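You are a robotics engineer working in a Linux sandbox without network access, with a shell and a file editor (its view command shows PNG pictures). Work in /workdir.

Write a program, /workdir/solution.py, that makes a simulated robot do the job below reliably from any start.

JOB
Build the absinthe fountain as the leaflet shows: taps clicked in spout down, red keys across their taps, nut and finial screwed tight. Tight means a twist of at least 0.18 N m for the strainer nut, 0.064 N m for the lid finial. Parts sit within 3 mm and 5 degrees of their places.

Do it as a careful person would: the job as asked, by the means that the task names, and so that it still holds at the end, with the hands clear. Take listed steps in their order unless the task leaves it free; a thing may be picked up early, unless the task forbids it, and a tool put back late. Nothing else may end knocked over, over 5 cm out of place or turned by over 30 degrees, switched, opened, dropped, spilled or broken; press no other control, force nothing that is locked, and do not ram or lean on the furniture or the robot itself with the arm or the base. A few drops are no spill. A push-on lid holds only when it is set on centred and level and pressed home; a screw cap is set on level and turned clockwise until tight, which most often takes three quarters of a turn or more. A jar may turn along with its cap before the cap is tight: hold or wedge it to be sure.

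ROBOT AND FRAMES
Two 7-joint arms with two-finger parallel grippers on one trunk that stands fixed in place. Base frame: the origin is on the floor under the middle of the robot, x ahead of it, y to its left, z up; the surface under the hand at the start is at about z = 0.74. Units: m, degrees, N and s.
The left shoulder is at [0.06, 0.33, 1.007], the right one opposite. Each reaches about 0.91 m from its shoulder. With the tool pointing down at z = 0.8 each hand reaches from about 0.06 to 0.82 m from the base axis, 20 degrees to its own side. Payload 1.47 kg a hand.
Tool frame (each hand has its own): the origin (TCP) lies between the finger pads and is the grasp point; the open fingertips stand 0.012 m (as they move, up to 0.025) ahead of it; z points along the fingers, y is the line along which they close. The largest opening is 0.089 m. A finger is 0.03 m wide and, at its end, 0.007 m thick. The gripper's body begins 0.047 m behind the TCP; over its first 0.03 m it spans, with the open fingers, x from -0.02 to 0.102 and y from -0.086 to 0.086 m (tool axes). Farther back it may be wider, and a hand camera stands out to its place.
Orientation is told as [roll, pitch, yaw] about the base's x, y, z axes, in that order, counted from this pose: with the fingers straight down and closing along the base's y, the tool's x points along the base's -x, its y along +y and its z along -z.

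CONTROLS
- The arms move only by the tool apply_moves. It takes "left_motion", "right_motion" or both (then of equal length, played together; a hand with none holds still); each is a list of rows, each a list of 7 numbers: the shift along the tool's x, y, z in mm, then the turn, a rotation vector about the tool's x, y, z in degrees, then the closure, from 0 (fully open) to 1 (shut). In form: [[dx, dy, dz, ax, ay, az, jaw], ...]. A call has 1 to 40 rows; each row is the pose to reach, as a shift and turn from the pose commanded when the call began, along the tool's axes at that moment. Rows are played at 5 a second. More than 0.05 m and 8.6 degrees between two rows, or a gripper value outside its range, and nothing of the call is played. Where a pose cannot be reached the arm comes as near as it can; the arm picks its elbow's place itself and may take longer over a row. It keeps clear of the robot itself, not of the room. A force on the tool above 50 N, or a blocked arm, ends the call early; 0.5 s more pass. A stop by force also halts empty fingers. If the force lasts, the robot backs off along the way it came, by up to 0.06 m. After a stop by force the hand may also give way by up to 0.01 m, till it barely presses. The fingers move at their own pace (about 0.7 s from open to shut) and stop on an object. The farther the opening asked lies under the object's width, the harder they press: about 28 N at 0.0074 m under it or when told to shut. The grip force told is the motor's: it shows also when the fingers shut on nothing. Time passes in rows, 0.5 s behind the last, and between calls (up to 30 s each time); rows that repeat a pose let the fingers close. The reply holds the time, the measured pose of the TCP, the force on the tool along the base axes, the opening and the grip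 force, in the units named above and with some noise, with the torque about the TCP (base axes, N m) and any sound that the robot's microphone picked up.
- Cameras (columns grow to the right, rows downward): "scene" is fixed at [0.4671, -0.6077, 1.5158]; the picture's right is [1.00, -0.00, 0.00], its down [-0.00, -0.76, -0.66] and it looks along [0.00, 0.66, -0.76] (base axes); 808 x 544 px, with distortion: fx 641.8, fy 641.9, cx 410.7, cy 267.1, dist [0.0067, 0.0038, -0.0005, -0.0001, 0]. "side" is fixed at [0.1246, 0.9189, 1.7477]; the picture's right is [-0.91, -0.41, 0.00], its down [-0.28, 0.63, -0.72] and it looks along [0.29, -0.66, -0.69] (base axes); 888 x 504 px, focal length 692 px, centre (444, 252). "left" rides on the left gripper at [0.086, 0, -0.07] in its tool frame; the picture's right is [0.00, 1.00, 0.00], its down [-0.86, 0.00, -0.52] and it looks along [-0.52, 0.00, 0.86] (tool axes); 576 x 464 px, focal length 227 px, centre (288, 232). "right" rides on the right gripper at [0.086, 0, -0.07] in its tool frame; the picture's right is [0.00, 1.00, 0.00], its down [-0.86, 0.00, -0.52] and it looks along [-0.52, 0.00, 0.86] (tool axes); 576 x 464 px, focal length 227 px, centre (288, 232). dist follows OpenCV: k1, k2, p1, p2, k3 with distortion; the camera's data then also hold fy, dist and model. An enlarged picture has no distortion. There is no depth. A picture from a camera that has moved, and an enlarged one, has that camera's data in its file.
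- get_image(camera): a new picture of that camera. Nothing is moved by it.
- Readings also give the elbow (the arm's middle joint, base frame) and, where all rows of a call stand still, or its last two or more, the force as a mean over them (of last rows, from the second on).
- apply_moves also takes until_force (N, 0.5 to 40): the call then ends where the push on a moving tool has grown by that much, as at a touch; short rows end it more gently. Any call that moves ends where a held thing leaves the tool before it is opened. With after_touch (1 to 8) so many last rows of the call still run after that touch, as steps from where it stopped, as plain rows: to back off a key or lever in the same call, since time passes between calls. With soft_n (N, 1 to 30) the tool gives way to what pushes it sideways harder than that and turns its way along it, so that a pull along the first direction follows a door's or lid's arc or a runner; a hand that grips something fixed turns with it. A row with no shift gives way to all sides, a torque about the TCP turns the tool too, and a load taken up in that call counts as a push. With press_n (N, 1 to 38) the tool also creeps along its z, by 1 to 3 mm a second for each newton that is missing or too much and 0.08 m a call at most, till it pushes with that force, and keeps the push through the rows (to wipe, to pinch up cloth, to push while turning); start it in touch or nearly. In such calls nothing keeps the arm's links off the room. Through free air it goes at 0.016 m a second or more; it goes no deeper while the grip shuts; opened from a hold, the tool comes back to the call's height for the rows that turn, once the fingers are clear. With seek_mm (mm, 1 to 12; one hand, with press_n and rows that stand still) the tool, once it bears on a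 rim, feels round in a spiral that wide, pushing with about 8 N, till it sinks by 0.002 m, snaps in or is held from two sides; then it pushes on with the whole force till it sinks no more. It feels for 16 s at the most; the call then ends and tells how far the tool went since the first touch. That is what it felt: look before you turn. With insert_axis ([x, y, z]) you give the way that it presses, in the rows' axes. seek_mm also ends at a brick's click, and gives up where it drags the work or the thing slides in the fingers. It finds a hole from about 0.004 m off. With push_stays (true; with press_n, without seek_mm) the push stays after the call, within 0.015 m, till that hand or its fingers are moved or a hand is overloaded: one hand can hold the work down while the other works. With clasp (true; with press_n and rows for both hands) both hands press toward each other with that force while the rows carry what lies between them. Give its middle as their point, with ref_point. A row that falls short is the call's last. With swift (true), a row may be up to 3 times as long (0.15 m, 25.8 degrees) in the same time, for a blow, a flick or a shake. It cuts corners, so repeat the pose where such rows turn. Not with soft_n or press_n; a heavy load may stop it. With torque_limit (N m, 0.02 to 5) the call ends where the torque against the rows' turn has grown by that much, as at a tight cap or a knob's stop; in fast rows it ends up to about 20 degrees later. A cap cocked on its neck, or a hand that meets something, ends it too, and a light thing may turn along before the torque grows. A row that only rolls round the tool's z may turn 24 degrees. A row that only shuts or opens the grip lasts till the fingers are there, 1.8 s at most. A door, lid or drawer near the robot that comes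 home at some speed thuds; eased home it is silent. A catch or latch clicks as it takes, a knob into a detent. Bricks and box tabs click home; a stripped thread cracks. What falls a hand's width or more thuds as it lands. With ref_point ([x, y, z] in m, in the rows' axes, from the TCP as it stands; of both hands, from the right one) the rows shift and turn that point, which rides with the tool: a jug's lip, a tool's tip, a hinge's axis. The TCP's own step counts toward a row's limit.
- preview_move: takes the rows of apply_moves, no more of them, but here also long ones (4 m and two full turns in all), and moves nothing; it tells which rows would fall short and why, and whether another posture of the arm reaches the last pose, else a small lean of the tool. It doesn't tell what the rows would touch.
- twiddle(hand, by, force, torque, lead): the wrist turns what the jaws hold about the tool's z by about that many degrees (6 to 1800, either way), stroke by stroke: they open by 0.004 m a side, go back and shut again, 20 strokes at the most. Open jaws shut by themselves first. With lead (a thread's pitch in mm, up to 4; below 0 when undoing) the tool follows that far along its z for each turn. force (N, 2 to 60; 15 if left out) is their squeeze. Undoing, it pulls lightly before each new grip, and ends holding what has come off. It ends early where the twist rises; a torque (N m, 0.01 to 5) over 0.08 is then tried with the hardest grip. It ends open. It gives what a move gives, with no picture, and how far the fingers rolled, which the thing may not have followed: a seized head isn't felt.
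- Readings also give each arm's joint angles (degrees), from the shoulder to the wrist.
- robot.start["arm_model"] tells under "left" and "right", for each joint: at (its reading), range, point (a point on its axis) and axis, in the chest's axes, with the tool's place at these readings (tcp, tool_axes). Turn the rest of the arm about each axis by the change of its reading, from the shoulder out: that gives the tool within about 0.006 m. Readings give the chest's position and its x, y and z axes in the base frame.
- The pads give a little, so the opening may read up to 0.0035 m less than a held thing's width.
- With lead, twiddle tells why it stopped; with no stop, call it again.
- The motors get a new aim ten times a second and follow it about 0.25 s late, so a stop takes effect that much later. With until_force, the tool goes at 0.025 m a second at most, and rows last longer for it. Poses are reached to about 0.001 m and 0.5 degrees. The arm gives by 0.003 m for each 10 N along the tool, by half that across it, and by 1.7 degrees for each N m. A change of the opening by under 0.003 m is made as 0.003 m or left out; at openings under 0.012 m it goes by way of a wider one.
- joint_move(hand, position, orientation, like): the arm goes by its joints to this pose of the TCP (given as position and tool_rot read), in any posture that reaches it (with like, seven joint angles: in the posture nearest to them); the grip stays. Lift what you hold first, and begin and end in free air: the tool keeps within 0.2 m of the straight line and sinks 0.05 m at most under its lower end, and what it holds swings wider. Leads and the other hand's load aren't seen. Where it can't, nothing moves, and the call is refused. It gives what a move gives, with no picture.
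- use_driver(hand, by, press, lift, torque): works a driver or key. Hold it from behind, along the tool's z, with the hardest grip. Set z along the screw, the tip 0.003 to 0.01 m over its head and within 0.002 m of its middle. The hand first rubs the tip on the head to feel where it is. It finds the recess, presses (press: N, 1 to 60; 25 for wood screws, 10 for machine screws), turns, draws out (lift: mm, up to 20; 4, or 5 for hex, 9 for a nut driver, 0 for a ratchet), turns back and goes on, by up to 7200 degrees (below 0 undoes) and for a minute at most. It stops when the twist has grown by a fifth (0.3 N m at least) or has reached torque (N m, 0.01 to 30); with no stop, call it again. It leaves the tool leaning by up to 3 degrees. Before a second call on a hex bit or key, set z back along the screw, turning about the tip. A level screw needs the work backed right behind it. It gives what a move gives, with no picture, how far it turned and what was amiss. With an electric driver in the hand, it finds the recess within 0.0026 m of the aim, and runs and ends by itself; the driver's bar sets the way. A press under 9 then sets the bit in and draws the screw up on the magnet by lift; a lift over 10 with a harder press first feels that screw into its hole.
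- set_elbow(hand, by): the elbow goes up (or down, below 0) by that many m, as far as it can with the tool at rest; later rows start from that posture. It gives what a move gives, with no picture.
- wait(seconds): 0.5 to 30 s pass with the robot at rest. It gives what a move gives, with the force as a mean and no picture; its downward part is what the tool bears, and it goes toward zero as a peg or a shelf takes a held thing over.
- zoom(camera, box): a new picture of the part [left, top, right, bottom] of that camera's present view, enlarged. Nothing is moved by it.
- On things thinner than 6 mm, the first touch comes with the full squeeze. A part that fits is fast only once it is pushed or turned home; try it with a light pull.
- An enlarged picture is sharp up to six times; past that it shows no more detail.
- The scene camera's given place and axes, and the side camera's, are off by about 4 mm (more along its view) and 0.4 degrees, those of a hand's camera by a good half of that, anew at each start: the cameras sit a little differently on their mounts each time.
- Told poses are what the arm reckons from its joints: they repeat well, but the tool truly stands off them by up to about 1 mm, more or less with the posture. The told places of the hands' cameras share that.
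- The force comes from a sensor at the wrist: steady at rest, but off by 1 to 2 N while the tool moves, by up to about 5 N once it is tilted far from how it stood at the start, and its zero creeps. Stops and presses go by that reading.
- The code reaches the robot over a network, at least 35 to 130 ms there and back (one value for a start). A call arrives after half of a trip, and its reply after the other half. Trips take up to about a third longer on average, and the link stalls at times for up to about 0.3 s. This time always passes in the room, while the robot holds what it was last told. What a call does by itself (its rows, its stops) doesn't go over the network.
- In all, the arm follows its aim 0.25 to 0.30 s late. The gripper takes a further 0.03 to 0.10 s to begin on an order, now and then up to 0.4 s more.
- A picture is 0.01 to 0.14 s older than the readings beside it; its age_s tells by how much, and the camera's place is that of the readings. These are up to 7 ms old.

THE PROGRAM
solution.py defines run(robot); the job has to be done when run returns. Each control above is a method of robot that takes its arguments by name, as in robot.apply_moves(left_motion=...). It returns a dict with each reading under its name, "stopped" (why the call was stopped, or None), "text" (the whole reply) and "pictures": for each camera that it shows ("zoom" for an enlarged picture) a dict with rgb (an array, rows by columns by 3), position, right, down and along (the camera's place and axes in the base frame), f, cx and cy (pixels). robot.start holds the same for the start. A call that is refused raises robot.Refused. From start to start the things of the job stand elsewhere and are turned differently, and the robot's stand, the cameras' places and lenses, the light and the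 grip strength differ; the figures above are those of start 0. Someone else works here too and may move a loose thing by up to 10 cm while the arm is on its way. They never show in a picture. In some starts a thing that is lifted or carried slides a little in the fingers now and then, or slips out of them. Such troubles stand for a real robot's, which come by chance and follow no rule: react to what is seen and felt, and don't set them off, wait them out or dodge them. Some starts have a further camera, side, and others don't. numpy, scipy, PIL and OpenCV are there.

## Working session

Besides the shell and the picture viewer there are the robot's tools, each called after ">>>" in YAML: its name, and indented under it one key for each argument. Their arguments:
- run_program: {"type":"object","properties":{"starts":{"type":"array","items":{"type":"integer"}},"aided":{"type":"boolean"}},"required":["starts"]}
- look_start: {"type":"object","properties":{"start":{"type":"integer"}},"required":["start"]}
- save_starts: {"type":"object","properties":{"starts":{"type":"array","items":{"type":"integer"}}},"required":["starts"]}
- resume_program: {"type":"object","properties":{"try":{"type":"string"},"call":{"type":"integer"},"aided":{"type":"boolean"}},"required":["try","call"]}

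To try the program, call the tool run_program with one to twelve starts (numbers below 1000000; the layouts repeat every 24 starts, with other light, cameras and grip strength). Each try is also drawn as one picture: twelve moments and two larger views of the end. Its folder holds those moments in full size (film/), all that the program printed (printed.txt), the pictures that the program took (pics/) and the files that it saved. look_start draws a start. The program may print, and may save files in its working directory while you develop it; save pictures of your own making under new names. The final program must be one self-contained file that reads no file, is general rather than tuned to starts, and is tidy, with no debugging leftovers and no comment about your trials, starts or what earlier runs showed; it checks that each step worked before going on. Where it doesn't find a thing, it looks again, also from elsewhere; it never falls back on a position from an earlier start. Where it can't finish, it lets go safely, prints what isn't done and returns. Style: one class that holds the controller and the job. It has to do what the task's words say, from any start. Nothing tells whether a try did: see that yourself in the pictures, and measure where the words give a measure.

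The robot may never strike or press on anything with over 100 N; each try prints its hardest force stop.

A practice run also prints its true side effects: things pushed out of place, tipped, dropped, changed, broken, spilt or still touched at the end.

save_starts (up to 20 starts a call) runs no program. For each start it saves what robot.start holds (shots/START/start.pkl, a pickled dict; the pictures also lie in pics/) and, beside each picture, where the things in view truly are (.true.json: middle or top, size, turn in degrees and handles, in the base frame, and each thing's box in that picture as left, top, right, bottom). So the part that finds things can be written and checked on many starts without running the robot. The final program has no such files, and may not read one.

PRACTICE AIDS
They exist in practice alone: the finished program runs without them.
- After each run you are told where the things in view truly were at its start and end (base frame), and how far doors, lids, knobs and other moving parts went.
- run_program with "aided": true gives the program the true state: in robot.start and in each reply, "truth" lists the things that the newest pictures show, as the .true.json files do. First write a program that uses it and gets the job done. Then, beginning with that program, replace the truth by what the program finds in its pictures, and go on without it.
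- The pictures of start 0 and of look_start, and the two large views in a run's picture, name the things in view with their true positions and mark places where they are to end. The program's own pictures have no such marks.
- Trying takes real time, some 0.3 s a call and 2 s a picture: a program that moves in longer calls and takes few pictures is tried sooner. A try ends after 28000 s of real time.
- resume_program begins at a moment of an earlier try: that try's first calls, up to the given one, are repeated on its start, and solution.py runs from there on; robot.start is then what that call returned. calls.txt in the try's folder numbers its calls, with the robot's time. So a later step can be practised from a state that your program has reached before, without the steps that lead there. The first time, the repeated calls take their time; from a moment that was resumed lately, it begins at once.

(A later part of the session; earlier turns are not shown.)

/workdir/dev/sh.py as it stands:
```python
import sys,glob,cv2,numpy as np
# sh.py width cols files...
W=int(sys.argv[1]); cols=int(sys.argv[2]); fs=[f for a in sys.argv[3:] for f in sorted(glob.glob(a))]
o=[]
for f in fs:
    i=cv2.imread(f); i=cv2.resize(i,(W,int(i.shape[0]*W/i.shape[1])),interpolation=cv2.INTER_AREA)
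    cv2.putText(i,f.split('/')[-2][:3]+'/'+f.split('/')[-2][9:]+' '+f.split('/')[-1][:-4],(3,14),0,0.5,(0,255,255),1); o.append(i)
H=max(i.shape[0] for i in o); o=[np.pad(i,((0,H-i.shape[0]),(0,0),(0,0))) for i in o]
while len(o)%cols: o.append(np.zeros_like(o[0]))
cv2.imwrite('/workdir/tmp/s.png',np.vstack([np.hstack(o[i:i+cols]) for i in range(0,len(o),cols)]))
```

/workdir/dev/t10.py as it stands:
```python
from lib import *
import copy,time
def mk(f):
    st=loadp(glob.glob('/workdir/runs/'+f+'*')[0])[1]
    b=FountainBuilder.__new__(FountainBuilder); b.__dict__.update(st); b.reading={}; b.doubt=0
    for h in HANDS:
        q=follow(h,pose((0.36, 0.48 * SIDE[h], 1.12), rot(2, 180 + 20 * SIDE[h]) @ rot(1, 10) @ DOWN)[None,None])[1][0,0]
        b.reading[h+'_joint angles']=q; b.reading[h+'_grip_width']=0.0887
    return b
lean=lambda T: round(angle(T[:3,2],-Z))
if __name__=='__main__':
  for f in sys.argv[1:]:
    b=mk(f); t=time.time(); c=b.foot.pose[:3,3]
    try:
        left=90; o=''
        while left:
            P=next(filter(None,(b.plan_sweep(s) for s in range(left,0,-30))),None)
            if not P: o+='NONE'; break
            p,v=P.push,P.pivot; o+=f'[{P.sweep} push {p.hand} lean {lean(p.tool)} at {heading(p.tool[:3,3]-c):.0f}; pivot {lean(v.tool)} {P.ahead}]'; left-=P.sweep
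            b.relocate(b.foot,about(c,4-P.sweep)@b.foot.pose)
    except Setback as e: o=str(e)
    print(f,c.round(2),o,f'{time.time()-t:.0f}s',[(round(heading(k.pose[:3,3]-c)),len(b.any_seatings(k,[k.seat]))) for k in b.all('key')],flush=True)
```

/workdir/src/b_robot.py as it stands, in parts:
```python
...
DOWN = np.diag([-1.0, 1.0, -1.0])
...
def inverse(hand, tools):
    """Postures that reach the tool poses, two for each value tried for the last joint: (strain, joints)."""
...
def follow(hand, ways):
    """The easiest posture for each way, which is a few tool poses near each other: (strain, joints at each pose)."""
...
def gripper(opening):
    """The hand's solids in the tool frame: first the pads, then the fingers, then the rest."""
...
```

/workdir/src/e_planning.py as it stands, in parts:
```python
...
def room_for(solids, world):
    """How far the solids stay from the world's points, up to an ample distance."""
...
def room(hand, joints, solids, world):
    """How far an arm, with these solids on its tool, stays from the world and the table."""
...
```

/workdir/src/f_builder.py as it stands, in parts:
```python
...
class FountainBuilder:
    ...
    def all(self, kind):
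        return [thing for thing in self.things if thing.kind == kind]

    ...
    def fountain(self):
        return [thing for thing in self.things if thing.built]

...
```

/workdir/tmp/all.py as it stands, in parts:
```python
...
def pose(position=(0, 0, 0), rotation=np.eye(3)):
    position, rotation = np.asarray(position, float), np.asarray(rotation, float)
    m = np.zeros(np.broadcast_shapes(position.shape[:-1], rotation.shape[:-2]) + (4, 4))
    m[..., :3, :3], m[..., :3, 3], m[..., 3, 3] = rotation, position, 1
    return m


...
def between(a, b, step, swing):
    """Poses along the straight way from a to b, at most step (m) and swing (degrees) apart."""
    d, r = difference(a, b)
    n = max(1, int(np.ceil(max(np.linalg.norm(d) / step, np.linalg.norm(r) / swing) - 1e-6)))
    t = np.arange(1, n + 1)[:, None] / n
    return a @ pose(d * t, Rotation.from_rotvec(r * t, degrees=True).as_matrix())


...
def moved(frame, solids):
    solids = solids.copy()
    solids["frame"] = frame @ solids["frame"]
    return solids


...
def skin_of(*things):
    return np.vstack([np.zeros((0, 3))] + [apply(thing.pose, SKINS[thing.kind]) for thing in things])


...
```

```bash
cd /workdir; n=$(grep -n -m1 "the lid sits" runs/075_start75/log.txt | cut -d: -f1); tail -n +$n runs/075_start75/log.txt | sed 's/ M=\[[^]]*\]//' | cut -c1-230 | head -100
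```

```text
== #1237 2326s the lid sits: 2.3 mm, 0.3 degrees
== step finial at call 1237 clock 2325.7 real 3537 cpu 613
#1238 2334.9 joint   l p=[556.2,310.1,1159.8] r=[0.0,9.5,173.7] F=[0.1,-0.9,0.5] w=36.0  
#1239 2337.3 joint   l p=[360.7,479.4,1119.8] r=[0.2,10.0,-160.0] F=[0.2,-1.3,0.3] w=36.0  
#1240 2339.3 joint   r p=[511.6,-308.6,1099.8] r=[28.9,4.0,-111.2] F=[0.3,0.3,0.6] w=88.8  
#1241 2341.3 joint   r p=[360.1,-480.0,1120.1] r=[0.1,10.1,160.0] F=[0.1,0.4,0.8] w=88.8  
== take finial at [ 0.508 -0.16   0.754] w=23 right lean 20 cost 1.7 -> right lean 80 cost 2.1 
#1242 2343.8 apply [(2,[0.0,0.0,0.0,0.0,-0.0,-0.0,0.4])]  r p=[360.5,-479.9,1120.0] r=[0.1,10.1,160.1] F=[0.2,0.4,0.8] w=49.7  
#1243 2346.1 joint   r p=[447.0,-412.3,1027.9] r=[-7.6,4.5,156.1] F=[0.0,0.4,0.9] w=49.7  
#1244 2347.5 joint   r p=[484.7,-312.0,924.5] r=[-4.8,-0.4,152.1] F=[0.4,0.4,0.3] w=49.7  
#1245 2348.9 joint   r p=[484.4,-222.7,846.0] r=[1.8,5.0,148.4] F=[0.1,0.8,0.4] w=49.7  
#1246 2350.4 joint   r p=[478.3,-141.9,827.4] r=[0.0,20.1,147.0] F=[-0.1,0.1,1.0] w=49.7  
   m1248_03_finial q=0.75/187 d=[-1.1,1.0,-0.9] r=[0.0,0.0,-1.4]
   m1248_04_finial q=0.40/84 d=[-2.7,1.1,-0.0] r=[0.0,0.0,0.0]
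   m1248_05_finial q=0.28/111 d=[2.8,-1.6,-0.1] r=[-0.0,-0.0,8.2]
#1249 2352.8 apply [(1,[-1.7,-0.6,5.3,-0.5,-0.0,1.3,0.4])]  r p=[478.7,-141.6,822.0] r=[0.0,20.1,146.0] F=[0.2,0.4,0.7] w=49.7  
#1250 2354.1 apply [(2,[0.0,0.0,0.0,-0.0,-0.0,0.0,0.6])]  r p=[478.6,-141.4,821.8] r=[0.0,20.1,146.0] F=[0.1,0.4,0.7] w=36.8  
#1251 2356.7 apply [(10,[0.0,0.0,47.0,0.0,-0.0,0.0,0.6])] {'until_force': 6} r p=[492.0,-150.3,777.2] r=[0.0,20.1,146.0] F=[0.0,0.4,0.7] w=36.8  
#1252 2358.1 apply [(4,[-0.0,0.0,8.0,0.0,-0.0,-0.0,0.6])] {'until_force': 6} r p=[494.4,-152.3,770.1] r=[0.0,20.1,146.0] F=[-0.2,0.2,0.5] w=36.8  
#1253 2359.6 apply [(2,[0.0,0.0,0.0,0.0,-0.0,-0.0,1.0])]  r p=[494.2,-152.4,770.1] r=[0.0,20.1,146.0] F=[-0.5,0.1,0.8] w=22.7  
#1254 2361.8 apply [(8,[15.4,0.0,-42.3,0.0,-0.0,-0.0,1.0])]  r p=[494.5,-151.8,815.4] r=[0.0,20.1,146.0] F=[0.1,0.5,0.3] w=22.7  
#1255 2363.4 joint   r p=[500.0,-148.7,835.4] r=[0.0,20.1,146.0] F=[0.1,-0.2,0.0] w=22.7  
#1256 2367.0 joint   r p=[623.1,-115.7,1015.7] r=[46.5,15.2,-98.0] F=[-0.4,0.3,0.3] w=22.7  
#1257 2370.4 joint   r p=[602.8,-20.2,1089.4] r=[0.1,-80.2,28.5] F=[0.1,0.0,0.1] w=22.7  
#1258 2372.2 apply [(6,[22.7,-0.0,4.0,-0.0,-0.0,0.0,1.0])] {'until_force': 4} r p=[602.6,-20.0,1065.9] r=[0.5,-80.1,28.1] F=[0.0,0.3,0.2] w=22.7  
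#1261 2374.9 joint   l p=[508.6,366.7,1118.3] r=[8.4,5.3,-170.2] F=[-0.7,-0.9,0.7] w=36.0  
#1262 2376.2 joint   l p=[605.5,203.9,1093.2] r=[24.9,0.1,179.5] F=[-0.5,-0.5,-0.2] w=36.0  
#1263 2378.3 joint   l p=[647.6,55.6,1081.0] r=[48.8,-6.5,171.9] F=[-2.1,-0.1,0.0] w=36.0  
#1264 2379.9 apply [(2,[0.0,-0.0,0.0,0.0,-0.0,0.0,0.0])]  l p=[648.1,56.2,1081.1] r=[48.8,-6.5,171.9] F=[-2.0,-0.2,0.0] w=88.8  
#1267 2383.3 joint   l p=[625.9,41.5,1104.5] r=[36.1,-19.7,-148.8] F=[-1.4,-0.2,-0.2] w=88.8  
#1268 2385.1 joint   l p=[590.7,42.9,1093.1] r=[28.0,-22.8,-107.7] F=[-0.3,-0.6,1.4] w=88.8  
   m1270_06_finial q=0.32/775 d=[2.5,-2.7,-4.3] r=[0.0,0.0,0.7] q=0.60/198 d=[-0.0,0.7,-3.2] r=[0.3,0.2,-1.4]
   m1270_07_finial q=0.31/787 d=[1.8,-3.1,-4.3] r=[0.0,0.0,-0.2] q=0.58/194 d=[-0.4,0.7,9.2] r=[-1.4,-1.1,-0.3]
   m1270_08_finial q=0.39/663 d=[1.3,-1.2,-4.3] r=[0.0,0.0,0.0] q=0.20/187 d=[4.0,3.4,-2.9] r=[-0.8,-2.7,0.1]
#1271 2393.3 apply [(5,[-22.7,0.0,-4.0,-0.0,-0.0,0.0,1.0])]  r p=[602.3,-20.2,1089.7] r=[0.6,-80.2,28.0] F=[-0.1,0.1,0.3] w=22.7  
== #1271 2393s SETBACK the finial isn't seen in the hand as it should be
== step finial at call 1271 clock 2393.3 real 3619 cpu 622
#1272 2395.9 joint   l p=[537.0,299.7,1102.4] r=[16.7,9.7,-132.2] F=[0.3,-0.9,1.4] w=88.8  
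#1273 2397.7 joint   l p=[359.6,479.1,1120.1] r=[0.0,10.3,-160.2] F=[0.4,-0.8,0.5] w=88.8  
== take finial at [ 0.619 -0.011  1.078] w=23 held -> right lean 80 cost 2.1 
#1274 2398.6 joint   r p=[602.3,-20.0,1089.6] r=[0.5,-80.2,28.1] F=[0.4,0.3,0.4] w=22.7  
#1275 2400.4 apply [(6,[22.7,-0.0,4.0,-0.0,-0.0,0.0,1.0])] {'until_force': 4} r p=[602.3,-20.7,1066.0] r=[0.6,-80.1,27.9] F=[0.4,0.1,0.1] w=22.7  
#1278 2403.4 joint   l p=[507.5,364.5,1117.7] r=[7.9,5.6,-170.3] F=[-0.2,-0.3,0.2] w=88.8  
#1279 2405.5 joint   l p=[603.7,204.2,1093.3] r=[24.8,0.2,179.7] F=[-0.7,-0.2,0.0] w=88.8  
#1280 2406.8 joint   l p=[647.5,55.5,1080.8] r=[48.9,-6.7,171.4] F=[-2.2,-0.6,0.1] w=88.8  
#1283 2411.3 joint   l p=[608.0,29.5,1105.7] r=[20.8,-9.1,-125.5] F=[-0.5,-0.4,0.6] w=88.8  
   m1285_09_finial q=0.30/848 d=[1.8,-2.5,-1.2] r=[0.0,0.0,0.0] q=0.76/191 d=[-0.2,-0.2,-0.9] r=[-0.1,-0.5,0.0]
#1286 2416.2 apply [(5,[-22.7,0.0,-4.0,-0.0,-0.0,0.0,1.0])]  r p=[602.7,-20.2,1090.0] r=[0.5,-80.2,28.1] F=[0.2,0.0,0.1] w=22.7  
== #1286 2416s SETBACK the finial isn't seen in the hand as it should be
== step finial at call 1286 clock 2416.2 real 3651 cpu 625
#1287 2418.8 joint   l p=[544.3,306.5,1125.7] r=[8.1,10.6,-142.5] F=[0.2,-1.0,0.8] w=88.8  
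#1288 2420.5 joint   l p=[360.1,479.6,1119.5] r=[0.1,10.0,-160.0] F=[0.2,-1.1,0.7] w=88.8  
== take finial at [ 0.62  -0.011  1.078] w=23 held -> right lean 80 cost 2.1 
#1289 2421.5 joint   r p=[602.7,-19.9,1089.6] r=[0.5,-80.2,28.1] F=[0.2,0.2,0.1] w=22.7  
#1290 2423.3 apply [(6,[22.7,-0.0,4.0,-0.0,-0.0,0.0,1.0])] {'until_force': 4} r p=[602.0,-20.6,1066.1] r=[0.5,-80.1,28.1] F=[0.1,0.1,0.3] w=22.7  
#1293 2426.9 joint   l p=[506.7,367.4,1117.6] r=[8.5,5.4,-170.3] F=[-0.4,-0.7,0.3] w=88.8  
#1294 2428.2 joint   l p=[604.9,204.4,1092.7] r=[25.1,0.2,179.2] F=[-0.4,-0.6,0.1] w=88.8  
#1295 2430.2 joint   l p=[647.9,54.7,1082.1] r=[49.1,-6.4,171.7] F=[-2.1,0.2,0.2] w=88.8  
#1298 2433.3 joint   l p=[624.5,38.9,1105.9] r=[36.3,-19.8,-148.9] F=[-1.1,0.5,0.9] w=88.8  
#1299 2435.0 joint   l p=[590.5,43.1,1094.2] r=[27.8,-22.6,-107.6] F=[-0.3,-0.4,1.4] w=88.8  
   m1301_10_finial q=0.32/756 d=[2.5,-0.8,-4.3] r=[0.0,0.0,0.2] q=0.53/201 d=[0.7,1.3,-4.3] r=[-1.1,-1.1,-0.4]
   m1301_11_finial q=0.30/657 d=[2.3,-3.6,-4.4] r=[0.0,0.0,-1.6] q=0.66/196 d=[-1.0,-0.3,11.8] r=[-0.0,-0.3,-0.3]
#1302 2442.5 apply [(5,[-22.7,0.0,-4.0,-0.0,-0.0,0.0,1.0])]  r p=[602.5,-20.1,1090.0] r=[0.5,-80.2,28.1] F=[-0.1,0.1,0.2] w=22.7  
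== #1302 2442s SETBACK the finial isn't seen in the hand as it should be
#1303 2444.4 joint   l p=[536.4,301.3,1104.5] r=[16.6,10.0,-132.3] F=[0.3,-0.7,0.9] w=88.8  
#1304 2446.2 joint   l p=[359.7,479.9,1120.4] r=[0.1,10.3,-160.1] F=[0.3,-0.7,0.4] w=88.8  
== take finial at [ 0.619 -0.01   1.078] w=23 held -> right lean 20 cost 1.8 STOPOVER
#1305 2450.3 joint   r p=[611.4,55.7,1082.7] r=[40.9,-51.1,-26.1] F=[-0.2,0.1,0.2] w=22.7  
#1306 2452.2 joint   r p=[592.3,154.6,903.3] r=[33.5,-9.3,-52.6] F=[0.3,0.2,0.2] w=22.7  
#1307 2453.8 joint   r p=[530.2,181.0,801.7] r=[0.1,20.0,-90.0] F=[0.2,0.2,0.2] w=22.7  
#1310 2460.5 joint   l p=[474.2,306.7,1034.8] r=[11.0,-7.8,-131.6] F=[-1.0,-0.3,0.1] w=88.8  
#1311 2462.6 joint   l p=[530.9,272.8,918.6] r=[0.0,-29.0,-100.0] F=[-1.3,0.2,-0.1] w=88.8  
#1312 2463.6 joint   l p=[547.0,275.6,882.4] r=[0.0,-29.0,-100.1] F=[-1.4,0.2,0.0] w=88.8  
   m1314_12_finial q=0.81/237 d=[0.1,0.4,-0.6] r=[-0.9,-0.4,0.9]
#1315 2466.9 apply [(6,[-8.0,-0.1,20.0,0.1,0.9,0.9,1.0])] {'until_force': 5} r p=[529.4,180.3,779.7] r=[-0.5,20.8,-91.2] F=[0.2,0.0,0.5] w=22.7  
#1316 2470.2 apply [(12,[-4.3,0.1,11.2,-0.0,-0.0,-0.0,1.0])] {'until_force': 3} r p=[530.1,180.4,770.2] r=[-0.5,20.8,-91.2] F=[0.2,0.4,1.0] w=22.7 stopped in row 12 (right hand): the force on the tool changed by as mu 
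#1317 2471.4 apply [(2,[0.0,0.0,0.0,0.0,-0.0,-0.0,0.6])]  r p=[530.0,180.4,770.2] r=[-0.5,20.8,-91.2] F=[0.1,0.1,0.8] w=37.2  
#1318 2473.6 apply [(8,[0.0,0.0,-60.0,0.0,-0.0,-0.0,0.6])]  r p=[530.0,159.0,825.8] r=[-0.5,20.8,-91.2] F=[0.2,0.3,0.8] w=37.2  
== step finial at call 1318 clock 2473.6 real 3732 cpu 637
#1319 2475.9 joint   r p=[458.5,54.5,956.8] r=[-0.4,21.1,-91.1] F=[0.2,-0.1,0.5] w=37.2  
#1320 2477.3 joint   r p=[509.5,-249.8,1051.5] r=[0.0,12.7,-143.4] F=[-0.5,0.0,0.7] w=37.2  
#1321 2478.7 joint   r p=[359.2,-480.0,1120.2] r=[0.0,10.0,159.9] F=[-0.1,0.1,0.7] w=37.2  
#1322 2480.6 joint   l p=[543.8,276.3,932.2] r=[8.4,-17.8,-116.0] F=[-0.8,-0.2,-0.1] w=88.8  
#1323 2482.1 joint   l p=[619.5,258.4,995.3] r=[0.1,31.1,179.8] F=[0.0,-1.5,1.6] w=88.8  
#1326 2484.8 joint   l p=[557.6,171.4,998.5] r=[-2.2,31.3,164.1] F=[0.4,-0.9,1.8] w=88.8  
#1327 2486.1 joint   l p=[481.1,99.4,995.2] r=[0.0,31.4,149.9] F=[-0.4,-0.7,1.6] w=88.8  
#1330 2489.2 joint   l p=[398.4,250.3,1014.0] r=[-0.1,11.1,179.9] F=[-0.2,-0.8,0.4] w=88.8  
#1333 2492.7 joint   l p=[404.0,369.5,1067.4] r=[-0.3,10.4,-170.0] F=[0.2,-0.8,0.4] w=88.8  
#1334 2493.9 joint   l p=[359.8,480.1,1120.1] r=[0.0,10.0,-160.1] F=[0.0,-1.1,0.3] w=88.8  
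#1335 2495.4 joint   r p=[564.4,-410.6,1079.9] r=[-1.4,19.7,167.9] F=[0.2,0.0,0.8] w=37.2  
#1336 2496.8 joint   r p=[705.6,-210.7,995.5] r=[0.2,30.8,-179.9] F=[0.7,0.1,-0.1] w=37.2  
#1337 2498.2 apply [(2,[0.0,0.0,0.0,0.0,0.0,0.0,0.0])]  r p=[705.7,-210.7,995.4] r=[0.2,30.9,-179.9] F=[0.1,0.1,0.6] w=88.8  
#1340 2501.1 joint   r p=[547.6,-105.2,996.1] r=[-0.3,31.3,-150.0] F=[0.1,0.3,0.7] w=88.8  
#1343 2504.6 joint   r p=[458.0,-108.8,971.9] r=[-1.9,14.8,168.7] F=[0.1,0.3,0.8] w=88.8  
#1344 2506.6 joint   r p=[405.4,-173.3,996.1] r=[-0.1,31.2,119.9] F=[-0.1,0.2,0.4] w=88.8  
#1347 2530.9 joint   r p=[417.0,-343.9,1052.6] r=[9.3,12.3,138.8] F=[0.0,0.2,0.3] w=88.8  
#1348 2533.1 joint   r p=[359.7,-479.8,1120.5] r=[0.0,10.2,160.2] F=[0.5,0.5,-0.1] w=88.8  
   survey foot(621,-13,0;0.59) finial(529,195,100;0.56) tap holder(424,117,0;0.73) key holder(420,-145,0;0.72)
#1349 2536.3 joint   l p=[484.3,386.5,1082.1] r=[16.3,10.8,-133.7] F=[0.0,-0.7,1.1] w=88.8  
#1350 2537.9 joint   l p=[555.3,235.5,1036.8] r=[27.2,-3.1,-109.1] F=[0.2,-0.6,1.3] w=88.8  
```

```bash
cd /workdir; ls runs/075_start75/m12[2-3]*lid*.jpg; grep -E "m12[0-3]._.._lid|inspect lid" runs/075_start75/log.txt | cut -c1-200; python3 dev/sh.py 1700 1 runs/075_start75/m123*lid.jpg runs/075_start75/m1270_06*.jpg runs/075_start75/m1285*.jpg
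```

```text
runs/075_start75/m1229_01_lid.jpg
   m1207_00_lid q=0.82/481 d=[-0.6,-0.1,0.8] r=[0.0,0.0,-0.0]
   m1229_01_lid q=0.74/340 d=[-0.8,1.1,-1.6] r=[0.0,0.0,-0.2] q=0.76/1052 d=[-0.3,-0.4,-0.1] r=[-0.2,-0.2,0.3]
   inspect lid [-1.5 -1.7  0.7] [ 0.   0.3 -0.5]
```

View /workdir/tmp/s.png

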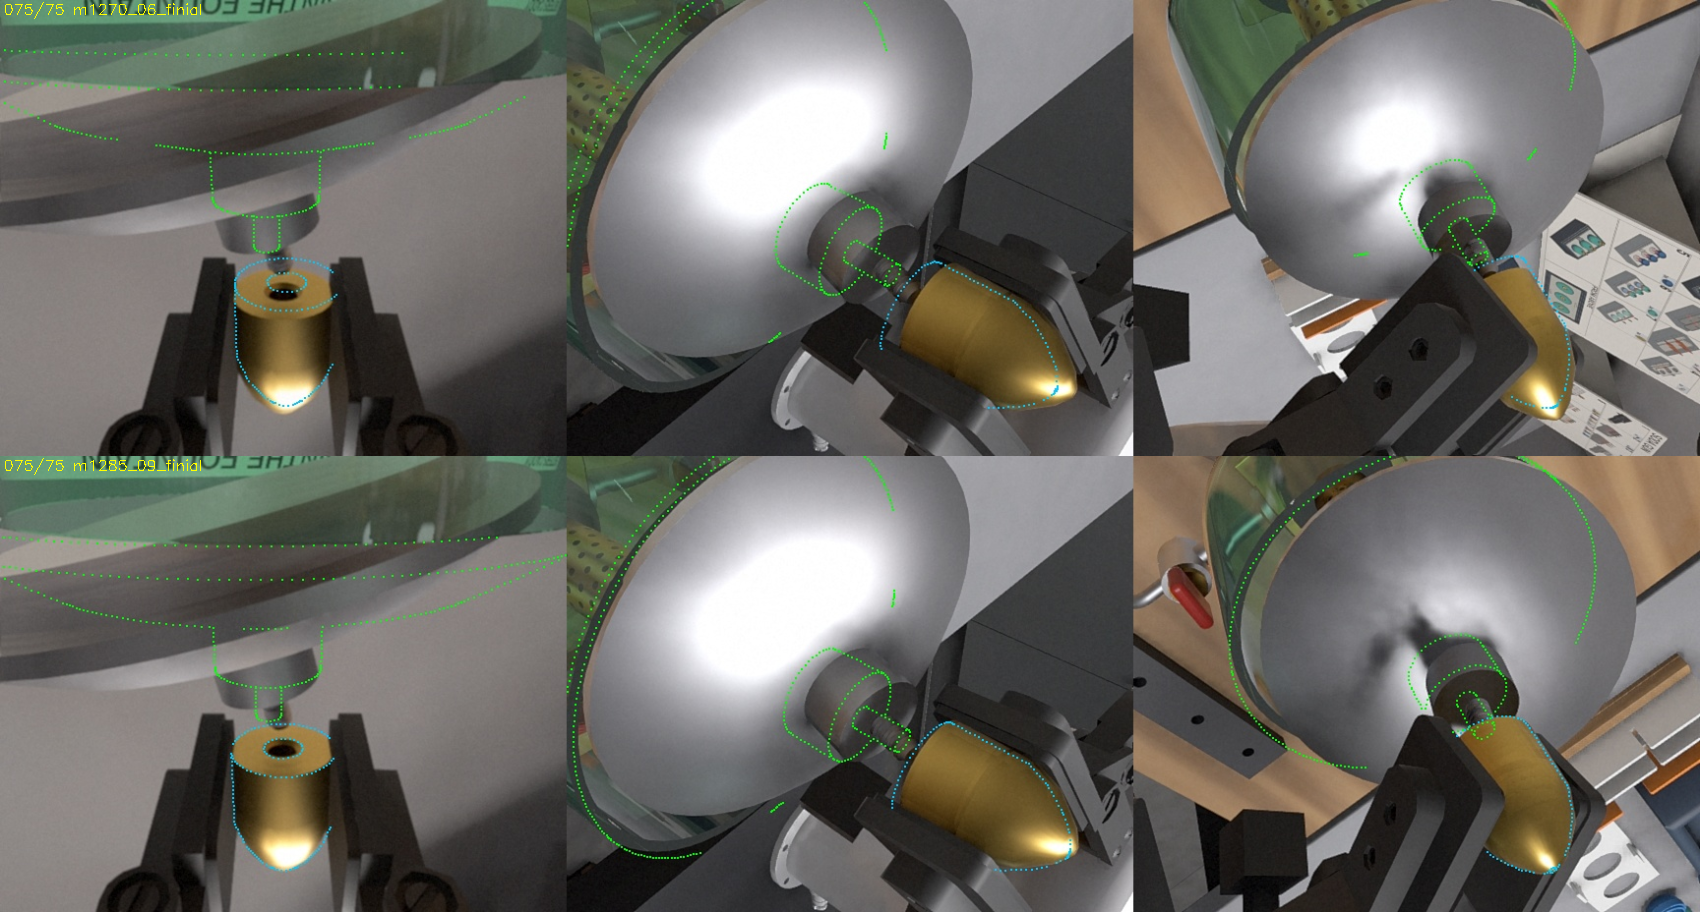

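```bash
cd /workdir; n=$(grep -n -m1 "m1229_01_lid" runs/075_start75/log.txt | cut -d: -f1); sed -n "$((n-1)),$((n+14))p" runs/075_start75/log.txt | cut -c1-250; ls runs/075_start75/film; python3 dev/sh.py 1500 1 runs/075_start75/m1229*.jpg runs/075_start75/m123[0-9]*.jpg; sed -n '1254,1259p' runs/075_start75/calls.txt | cut -c1-400
```

```text
#1227 2312.9 joint   r p=[503.1,-30.6,1080.3] r=[34.4,-33.1,-30.7] F=[0.1,0.1,0.8] M=[-0.04,0.11,0.0] w=88.8  
   m1229_01_lid q=0.74/340 d=[-0.8,1.1,-1.6] r=[0.0,0.0,-0.2] q=0.76/1052 d=[-0.3,-0.4,-0.1] r=[-0.2,-0.2,0.3]
#1230 2316.6 apply [(1,[-1.7,-1.0,3.2,0.0,-0.3,0.5,1.0])]  l p=[619.8,-9.0,1059.4] r=[-0.1,10.0,147.8] F=[0.1,-0.9,-0.5] M=[0.15,0.04,0.03] w=21.6  
#1231 2319.3 apply [(9,[-3.0,0.0,17.7,0.0,0.0,-0.0,1.0])] {'until_force': 6} l p=[619.3,-8.7,1047.3] r=[-0.1,10.1,147.8] F=[0.0,-0.6,0.8] M=[0.09,-0.01,0.03] w=21.6 stopped in row 9 (left hand): the force on the tool changed by as much 
#1232 2320.5 apply [(2,[0.0,0.0,0.0,-0.0,0.0,0.0,0.6])]  l p=[619.4,-8.8,1047.3] r=[0.0,9.5,147.8] F=[0.3,-0.9,0.4] M=[0.15,0.06,0.03] w=36.0  
#1233 2322.7 apply [(8,[0.0,0.0,-60.0,-0.0,0.0,0.0,0.6])]  l p=[610.7,-3.6,1106.0] r=[0.0,9.6,147.8] F=[0.1,-0.8,0.4] M=[0.13,0.04,0.03] w=36.0  
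   m1237_02_foot q=0.44/855 d=[-1.8,-0.7,-1.5] r=[0.0,0.0,0.5] q=0.76/838 d=[0.2,-0.1,-0.7] r=[0.1,0.1,-0.0]
   inspect lid [-1.5 -1.7  0.7] [ 0.   0.3 -0.5]
== #1237 2326s the lid sits: 2.3 mm, 0.3 degrees
== step finial at call 1237 clock 2325.7 real 3537 cpu 613
#1238 2334.9 joint   l p=[556.2,310.1,1159.8] r=[0.0,9.5,173.7] F=[0.1,-0.9,0.5] M=[0.14,0.03,0.04] w=36.0  
#1239 2337.3 joint   l p=[360.7,479.4,1119.8] r=[0.2,10.0,-160.0] F=[0.2,-1.3,0.3] M=[0.21,0.04,0.06] w=36.0  
#1240 2339.3 joint   r p=[511.6,-308.6,1099.8] r=[28.9,4.0,-111.2] F=[0.3,0.3,0.6] M=[-0.04,0.09,-0.04] w=88.8  
#1241 2341.3 joint   r p=[360.1,-480.0,1120.1] r=[0.1,10.1,160.0] F=[0.1,0.4,0.8] M=[-0.05,0.05,0.0] w=88.8  
== take finial at [ 0.508 -0.16   0.754] w=23 right lean 20 cost 1.7 -> right lean 80 cost 2.1 
#1242 2343.8 apply [(2,[0.0,0.0,0.0,0.0,-0.0,-0.0,0.4])]  r p=[360.5,-479.9,1120.0] r=[0.1,10.1,160.1] F=[0.2,0.4,0.8] M=[-0.03,0.07,-0.01] w=49.7  
00_0s.png
01_75s.png
02_159s.png
03_246s.png
04_396s.png
05_621s.png
06_953s.png
07_1175s.png
08_1451s.png
09_1814s.png
10_2476s.png
11_2840s.png
1254 2361.8 s apply_moves
1255 2363.4 s joint_move
1256 2367.0 s joint_move
1257 2370.4 s joint_move
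1258 2372.2 s apply_moves
1259 2373.2 s wait
```

View /workdir/tmp/s.png

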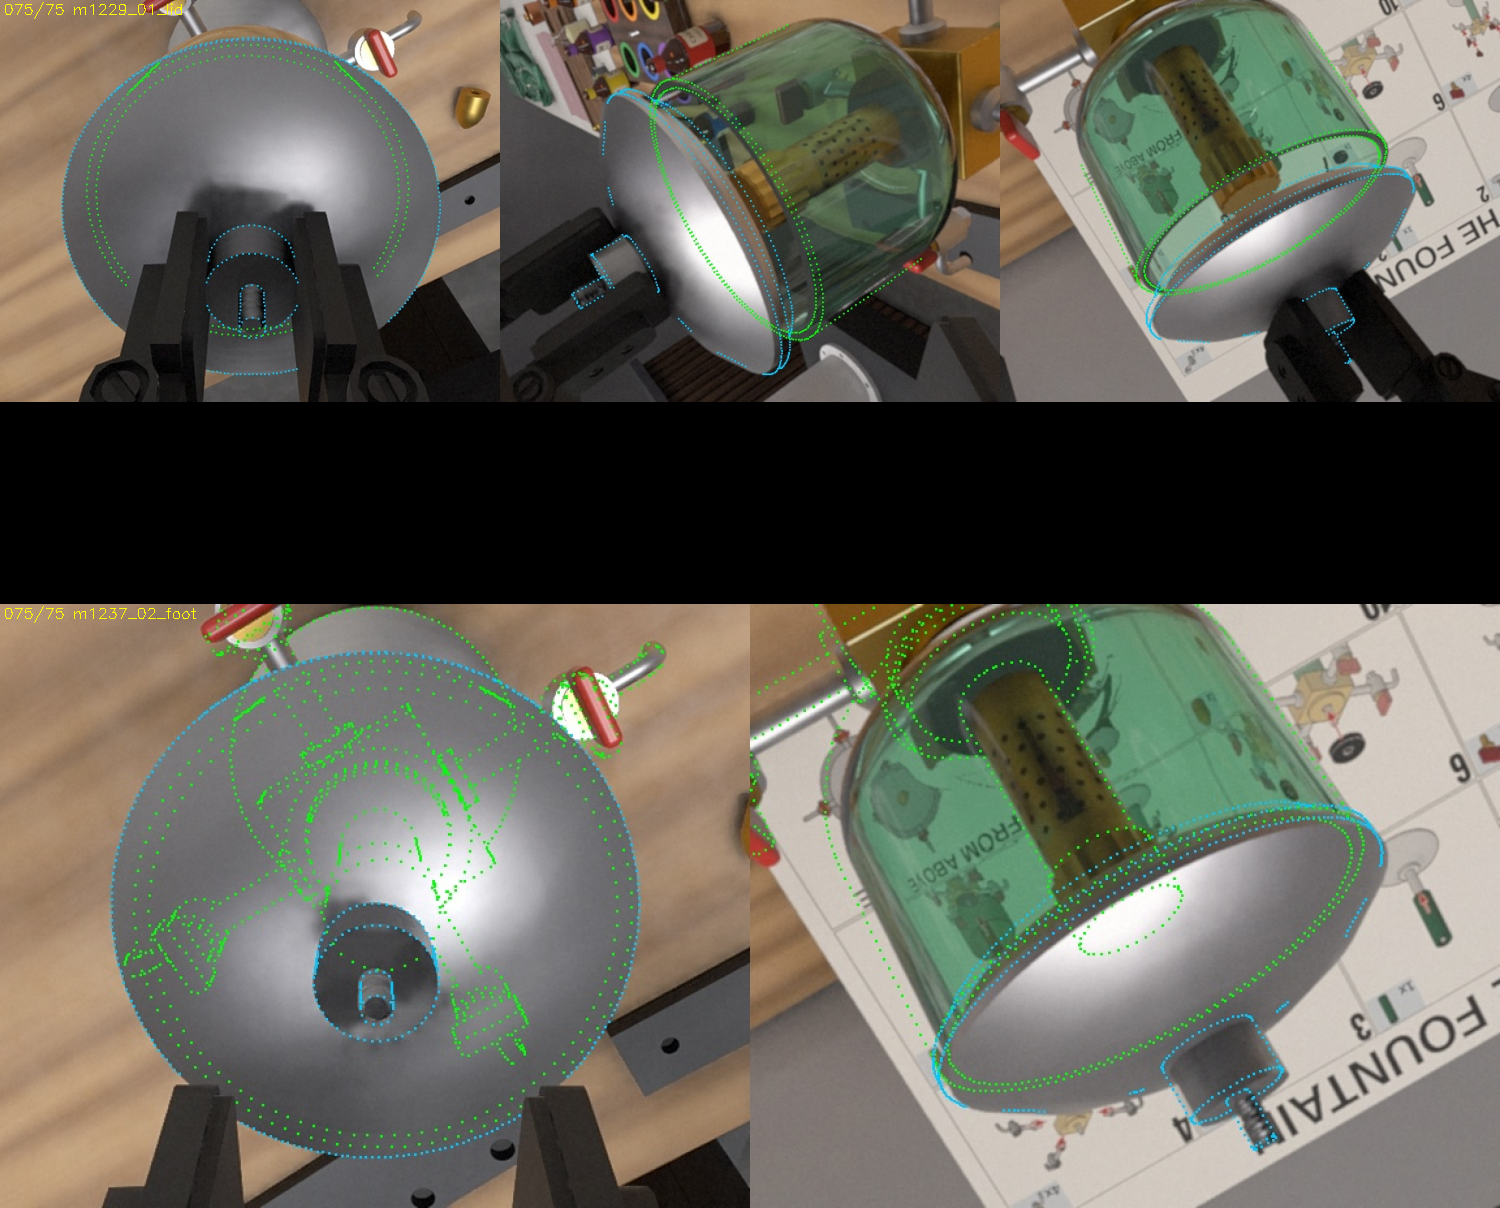

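```bash
cd /workdir; cat src/e_planning.py | sed -n 1,140p; sed -n 75,132p src/b_robot.py
```

```text
# ---------------------------------------------------------------- planning: room, grips and routes

AMPLE = 15 * MM
BACK_OFF = 60.0
LIFT = [shift(z=45)]


def room_for(solids, world):
    """How far the solids stay from the world's points, up to an ample distance."""
    centres, radii = solids["frame"][:, :3, 3], np.linalg.norm(half_sizes(solids), axis=1) + AMPLE
    close = world.query(centres, distance_upper_bound=radii.max())[0] < radii
    if not close.any():
        return AMPLE
    near = np.unique(np.concatenate(world.query_ball_point(centres[close], radii[close], return_sorted=False)))
    return min(AMPLE, distance(solids[close], world.data[near]).min())


def room(hand, joints, solids, world):
    """How far an arm, with these solids on its tool, stays from the world and the table."""
    tool, elbow, wrist = forward(hand, joints)
    centres, radii = arm_balls(tool, elbow, wrist)
    solids = moved(tool, solids)
    gaps = np.minimum(world.query(centres, distance_upper_bound=0.12)[0], centres[:, 2] - TABLE) - radii
    return min(gaps.min(), lowest(solids).min() - TABLE, room_for(solids, world))


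def crowding(gap):
    """The cost of having little room."""
    return np.inf if gap < MM else 2 * (1 - gap / AMPLE) ** 2 + 2 * MM / gap


def cheapest(bounds, evaluate, tries=np.inf):
    """The cheapest of some options; evaluate(i) gives option i or None, and costs no less than bounds[i]."""
    best = None
    for count, i in enumerate(np.argsort(bounds)):
        if count >= tries or not bounds[i] < (best.cost if best else np.inf):
            break
        option = evaluate(i)
        if option and option.cost < (best.cost if best else np.inf):
            best = option
    return best


def struck(points, leaning, offsets, low, high, margin):
    """For each offset (aside, past) of the pads in a leaning frame, whether they meet points that lie low to high mm to a side."""
    x, y, z = apply(np.linalg.inv(leaning), points).T / MM
    near = (np.abs(y) > low) & (np.abs(y) < high) & (z > -40) & (z < 20) & (np.abs(x) < 32)
    return ((np.abs(x[near] - offsets[:, :1]) < 16 + margin) & (z[near] < offsets[:, 1:] + margin)).any(1)


@lru_cache(None)
def grip_choices(kind, awkward=False):
    """For each pinch and lean of the hand, the grips that the kind's own shape allows, best first."""
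    choices, pinches = [], AWKWARD_PINCHES.get(kind, []) if awkward else PINCHES[kind]
    for (frame, width, depth), lean in product(pinches, np.arange(-180, 180, 5 if kind == "tap" else 10)):
        leaning = frame @ pose(rotation=DOWN) @ turn(1, lean)
        offsets = np.array(list(product(np.arange(-13, 13.1), np.arange(2, depth + 0.1))))
        if kind != "bowl":
            offsets = offsets[~struck(SKINS[kind], leaning, offsets, width / 2 + 1, width / 2 + 8, 0.4)]
        aside, past = offsets.T
        costs = 4 / np.minimum(15 - np.abs(aside), past) + np.abs(aside) / 20 + (depth - past) / 20
        order = np.argsort(costs)
        tools = leaning @ shift(aside, 0, past - fingertip(width))
        choices.append(Record(leaning=leaning, width=width, offsets=offsets[order], tools=tools[order],
                              grips=[Record(tool=tools[i], width=width, spare=14, cost=costs[i]) for i in order]))
    return [choice for choice in choices if choice.grips]


def grips(kind, places, supports, awkward=False):
    """The best grip for each pinch and lean with which the pads clear the table and the supports at all the places."""
    best = []
    for choice in grip_choices(kind, awkward):
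        tools = np.array(places)[:, None] @ choice.tools
        tips = tools[..., 2, :] @ shift([-16, -16, 16, 16], np.array([-1, 1, -1, 1]) * (choice.width / 2 + 14), fingertip(choice.width))[:, :, 3].T
        usable = ((tips.min(-1) > TABLE + 1.3 * MM) & (tools[..., 2, 2] < 0)).all(0)
        for place in places if usable.any() else ():
            usable &= ~struck(supports, place @ choice.leaning, choice.offsets, choice.width / 2 - 1.5, choice.width / 2 + 15, 1.5)
        if usable.any():
            best.append(choice.grips[usable.argmax()])
    return best


def above_base(grip):
    """The grip moved up a screwed part so far that the pads can't close on what lies under it."""
    x, _, z = apply(np.linalg.inv(grip.tool), np.arange(-10, 3)[:, None] * MM * Z).T / MM
    overlap = np.sum((np.abs(x) < 16) & (z < fingertip(grip.width)))
    return Record(**{**vars(grip), "tool": shift(z=overlap) @ grip.tool})


def opening_for(grip):
    return min(round(grip.width) + grip.spare, FULL_OPENING)


def spout_slack(grip):
    """How far open pads can swing about the stem without touching the spout between them (degrees)."""
    return np.degrees((opening_for(grip) - grip.width) / SPOUT_REACH)


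def stances(hand, chosen, places, leads, world):
    """For each grip that can be used at one of the places, the cheapest way to stand so, by the grip's id.

    The hand must be able to back off along its fingers, and to carry the thing along the leads (moves in the room).
    """
    tools = places[None] @ np.array([grip.tool for grip in chosen]).reshape(-1, 1, 4, 4)
    g, p = np.nonzero(tools[..., 2, 2] < -0.1)
    if not len(g):
        return {}
    ways = np.stack([tools[g, p], tools[g, p] @ shift(z=-25), tools[g, p] @ shift(z=-BACK_OFF)]
                    + [lead @ tools[g, p] for lead in leads], 1)
    strain, joints = follow(hand, ways)
    strain += 0.7 * (1 + ways[:, 0, 2, 2])

    def evaluate(i):
        solids = gripper(opening_for(chosen[g[i]]))
        gaps = []
        for q in joints[i]:
            gaps.append(room(hand, q, solids, world))
            if gaps[-1] < MM:
                return None
        body = room(hand, joints[i, 0], solids[12:], world)
        return Record(cost=strain[i] + crowding(min(gaps)) / 3 + crowding(body - 3 * MM) + crowding(gaps[2] - 4 * MM),
                      hand=hand, grip=chosen[g[i]], index=p[i], joints=joints[i], tool=ways[i, 0])

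    found = [cheapest(np.where(g == k, strain, np.inf), evaluate, 8) for k in np.unique(g)]
    return {(hand, id(stance.grip)): stance for stance in found if stance}


def swept(stance):
    """Points on the arm in each posture of a stance."""
    return [arm_skin(stance.hand, joints, opening_for(stance.grip)) for joints in stance.joints]


def pairs(picks, puts):
    """The plans that use the same hand and grip at both ends."""
    return [Record(pick=pick, put=puts[key], cost=pick.grip.cost + pick.cost + puts[key].cost)
            for key, pick in picks.items() if key in puts]




def arm_balls(tool, elbow, wrist):
    """Centres and radii of balls that cover the forearm and the wrist."""
    t = np.linspace(0, 1, 8)[:, None]
    flange = apply(tool, (0, 0, -0.247))
    centres = np.vstack([elbow + (wrist - elbow) * t, (wrist + flange) / 2])
    return centres, np.r_[np.linspace(0.095, 0.07, 8), 0.065]


def fingertip(opening):
    """How far the fingertips stand ahead of the TCP (mm)."""
    return np.sqrt(54.7 ** 2 - (opening / 2 - 9) ** 2) - 29.6


def link(a, b, width, depth):
    """A bar of the finger linkage from (y, z) to (y, z)."""
    span = np.subtract(b, a)
    frame = shift(0, *a) @ turn(0, heading(span))
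    return moved(frame, box("black", (-depth, depth), (-width, np.linalg.norm(span) + width), (-width, width)))


def pads(opening):
    y, tip = opening / 2, fingertip(opening)
    pad = join(box("black", (-15, 15), (y, y + 2), (tip - 37, tip - 1)),
               box("black", (-16, 16), (y + 2, y + 7), (tip - 38, tip)))
    return join(pad, moved(turn(2, 180), pad))


@lru_cache(None)
def gripper(opening):
    """The hand's solids in the tool frame: first the pads, then the fingers, then the rest."""
    y, tip = opening / 2, fingertip(opening)
    pivot = (y + 11, tip - 46)
    finger = join(box("black", (-9, 9), (y + 7, y + 15), (tip - 46, tip - 9)),
                  link(pivot, (20, -75.6), 6.5, 15), link(pivot, (y + 40, tip - 70), 7, 8),
                  link((y + 40, tip - 70), (35, -90), 7, 7))
    return join(pads(opening), finger, moved(turn(2, 180), finger),
                box("white", (-27, 27), (-53, 53), (-80, -47)), box("white", (-39, 39), (-53, 53), (-155, -80)),
                rod("white", 45, -260, -155), box("black", (-56, -29), (-20, 20), (-116, -79)),
                moved(CAMERA, join(box("black", (-14, 14), (-14, 14), (-27, -2)))),
                moved(shift(37, 0, -120) @ turn(1, 57), box("black", (-5, 5), (-8, 8), (0, 60))))


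@lru_cache(None)
def hand_skin(opening):
    return surface(gripper(opening), 6 * MM)


def upper_arm(hand, joints):
    """Points on an arm between shoulder and elbow."""
    return (np.linspace(SHOULDER[hand], forward(hand, joints)[1], 6)[:, None] + 0.09 * BALL).reshape(-1, 3)


def arm_skin(hand, joints, opening):
    """Points on an arm and its hand."""
    tool, elbow, wrist = forward(hand, joints)
    centres, radii = arm_balls(tool, elbow, wrist)
```

```bash
cd /workdir; sed -n '/^def arc/,$p' src/e_planning.py; cd dev; cat > t20.py <<'EOF'
from t10 import *
b=mk('075_start75/s1237')
def T(p,r): return pose(np.array(p)/1000,Rotation.from_euler('xyz',r,degrees=True).as_matrix()@DOWN)
def check(h,P,op):
    world=cKDTree(skin_of(*b.fountain()))
    _,J=follow(h,np.array([[T(*P[0])]])); 
    S=[inverse(h,T(*p)[None]) for p in P]
    # best chain
    prev=None
    for i in range(len(P)-1):
        (s0,j0),(s1,j1)=S[i],S[i+1]; A=j0[0][np.isfinite(s0[0])]; B=j1[0][np.isfinite(s1[0])]
        ok=(np.abs(A[:,None]-B[None])<=np.array((35,35,50,45,60,60,120))+6).all(-1)
        res=[]
        for a,c in list(zip(*np.nonzero(ok)))[::max(1,ok.sum()//25)]:
            res.append(min(room(h,q,gripper(op),world) for q in np.linspace(A[a],B[c],25)))
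        cart=min(room_for(moved(t,gripper(op)),world) for t in between(T(*P[i]),T(*P[i+1]),0.005,3))
        print(h,i,ok.sum(),'joint-linear',np.round(np.sort(res)*1000).astype(int),'cartesian',round(cart*1000))
check('right',[([500.0,-148.7,835.4],[0.0,20.1,146.0]),([623.1,-115.7,1015.7],[46.5,15.2,-98.0]),([602.8,-20.2,1089.4],[0.1,-80.2,28.5]),([602.6,-20.0,1065.9],[0.5,-80.1,28.1])],23)
check('right',[([503.1,-30.6,1080.3],[34.4,-33.1,-30.7]),([511.6,-308.6,1099.8],[28.9,4.0,-111.2])],88.7)
check('left',[([610.7,-3.6,1106.0],[0.0,9.6,147.8]),([556.2,310.1,1159.8],[0.0,9.5,173.7])],36)
EOF
python3 t20.py
```

```text
def arc(hand, joints, centre, solids, world):
    """The widest swing of a tool about the vertical through the centre, up to 120 degrees: its angles and postures."""
    tool = forward(hand, joints)[0]
    postures, strains = {0: joints}, {0: 0.0}
    for sense in (1, -1):
        angles, before = sense * np.arange(10, 121, 10), joints
        for a, strain, options in zip(angles, *inverse(hand, about(centre, angles) @ tool)):
            jump = np.abs(options - before).max(1)
            spare = np.minimum(options * mirror(hand) - JOINT_LOW, JOINT_HIGH - options * mirror(hand)).min(1)
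            costs = np.where((jump < 30) & (spare > 10), strain + jump / 30, np.inf)
            before = options[costs.argmin()]
            if costs.min() == np.inf or room(hand, before, solids, world) < 3 * MM:
                break
            postures[a], strains[a] = before, strain[costs.argmin()]
    while len(postures) > 13:
        del postures[max((min(postures), max(postures)), key=strains.get)]
    return Record(first=max(postures), last=min(postures), postures=list(postures.values()))


def between_hands(giver, taker):
    """How far two hands that grip the same thing stay apart while either comes in or backs off."""
    gaps = []
    for (tool, grip), (other, its_grip) in ((giver, taker), (taker, giver)):
        standing = cKDTree(apply(other, hand_skin(round(its_grip.width))))
        gaps += [room_for(moved(tool @ shift(z=-back), gripper(opening_for(grip))), standing) for back in (0, 20, 40)]
    return min(gaps)


def meet(giver, taker, places, worlds):
    """The easiest of the places for a thing to pass between two hands, each given as (hand, tool on the thing, grip)."""
    backs = shift(z=[0, -25, -BACK_OFF])
    found = [follow(hand, (places @ tool)[:, None] @ backs) for hand, tool, _ in (giver, taker)]
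    strain = found[0][0] + found[1][0]

    def evaluate(i):
        sides = [Record(hand=hand, grip=grip, joints=joints[i]) for (hand, _, grip), (_, joints) in zip((giver, taker), found)]
        gaps = []
        for side, other in (sides, sides[::-1]):
            facing = cKDTree(np.vstack(swept(other)))
            for q in side.joints:
                centres, radii = arm_balls(*forward(side.hand, q))
                gaps += [room(side.hand, q, gripper(opening_for(side.grip)), worlds[side.hand]), (facing.query(centres)[0] - radii).min()]
        return Record(cost=strain[i], give=sides[0], accept=sides[1]) if min(gaps) > 0.9 * AMPLE else None

    return cheapest(strain, evaluate, 15)


def route(hand, start, goal, solids, world, random, spread):
    """Postures to pass through from one posture to another, sought so many degrees round the straight way; None if there are none."""
    ends = forward(hand, np.array([start, goal]))[0]
    spare = np.array([room(hand, q, solids, world) for q in (start, goal)])

    def free(joints):
        away = np.linalg.norm(forward(hand, joints)[0][:3, 3] - ends[:, :3, 3], axis=1)
        return room(hand, joints, solids, world) > min(AMPLE, (spare + 0.1 * away).min()) - 2 * MM

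    def passable(a, b):
        count = int(np.abs(b - a) @ (1, 1, 0.7, 0.7, 0.4, 0.4, 0.2) / 1.5) + 1
        return all(free(a + (b - a) * t) for t in random.permutation(spaced(count, 1)))

    if not spread and passable(start, goal):
        return [goal]
    blends = start + (goal - start) * np.clip(random.uniform(-0.4, 1.4, (120, 1)), 0, 1) + random.normal(size=(120, 7)) * spread
    tools = forward(hand, blends)[0]
    inward = unit((SHOULDER[hand] - tools[:, :3, 3]) * (1, 1, 0))
    steps = Z + inward * random.uniform(-0.3, 1, (120, 1)) + random.normal(size=(120, 3)) * 0.4
    strain, joints = inverse(hand, pose(steps * random.uniform(0.02, 0.18, (120, 1))) @ tools)
    strain += np.abs(joints - blends[:, None]).sum(-1) / 30
    nodes = [joints[i, k] for i, k in enumerate(strain.argmin(1)) if strain[i, k] < np.inf]
    nodes = np.array([start, goal] + list(filter(free, nodes)))
    lengths = np.linalg.norm((nodes[:, None] - nodes) * (2, 2, 1.5, 1.5, 1, 1, 0.5), axis=-1) + 20
    lengths[0, 1] = lengths[1, 0] = 0
    checked = set()
    for _ in range(300):
        before = dijkstra(lengths, indices=0, return_predecessors=True)[1]
        if before[1] < 0:
            break
        path = [1]
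        while path[0] != 0:
            path.insert(0, before[path[0]])
        for a, b in zip(path, path[1:]):
            if (a, b) not in checked and not passable(nodes[a], nodes[b]):
                lengths[a, b] = lengths[b, a] = 0
                break
            checked.add((a, b))
        else:
            return list(nodes[path[1:]])
    return None
right 0 73 joint-linear [ 3  4  5  5  5  7  8 10 10 10 10 11 12 13 13 13 15 15 15 15 15 15 15 15
 15 15 15 15 15 15 15 15 15 15 15 15 15] cartesian 15
right 1 87 joint-linear [-4 -2  3  3  4  5  7  8  8  9 13 15 15 15 15 15 15 15 15 15 15 15 15 15
 15 15 15 15 15] cartesian 9
right 2 396 joint-linear [-2 -2  2  3  7  7  7  8  8  8  8  8  8  8  8  9  9  9  9  9  9  9  9  9
  9  9  9] cartesian 9
right 0 96 joint-linear [15 15 15 15 15 15 15 15 15 15 15 15 15 15 15 15 15 15 15 15 15 15 15 15
 15 15 15 15 15 15 15 15] cartesian 15
left 0 4 joint-linear [15 15 15 15] cartesian 15
```

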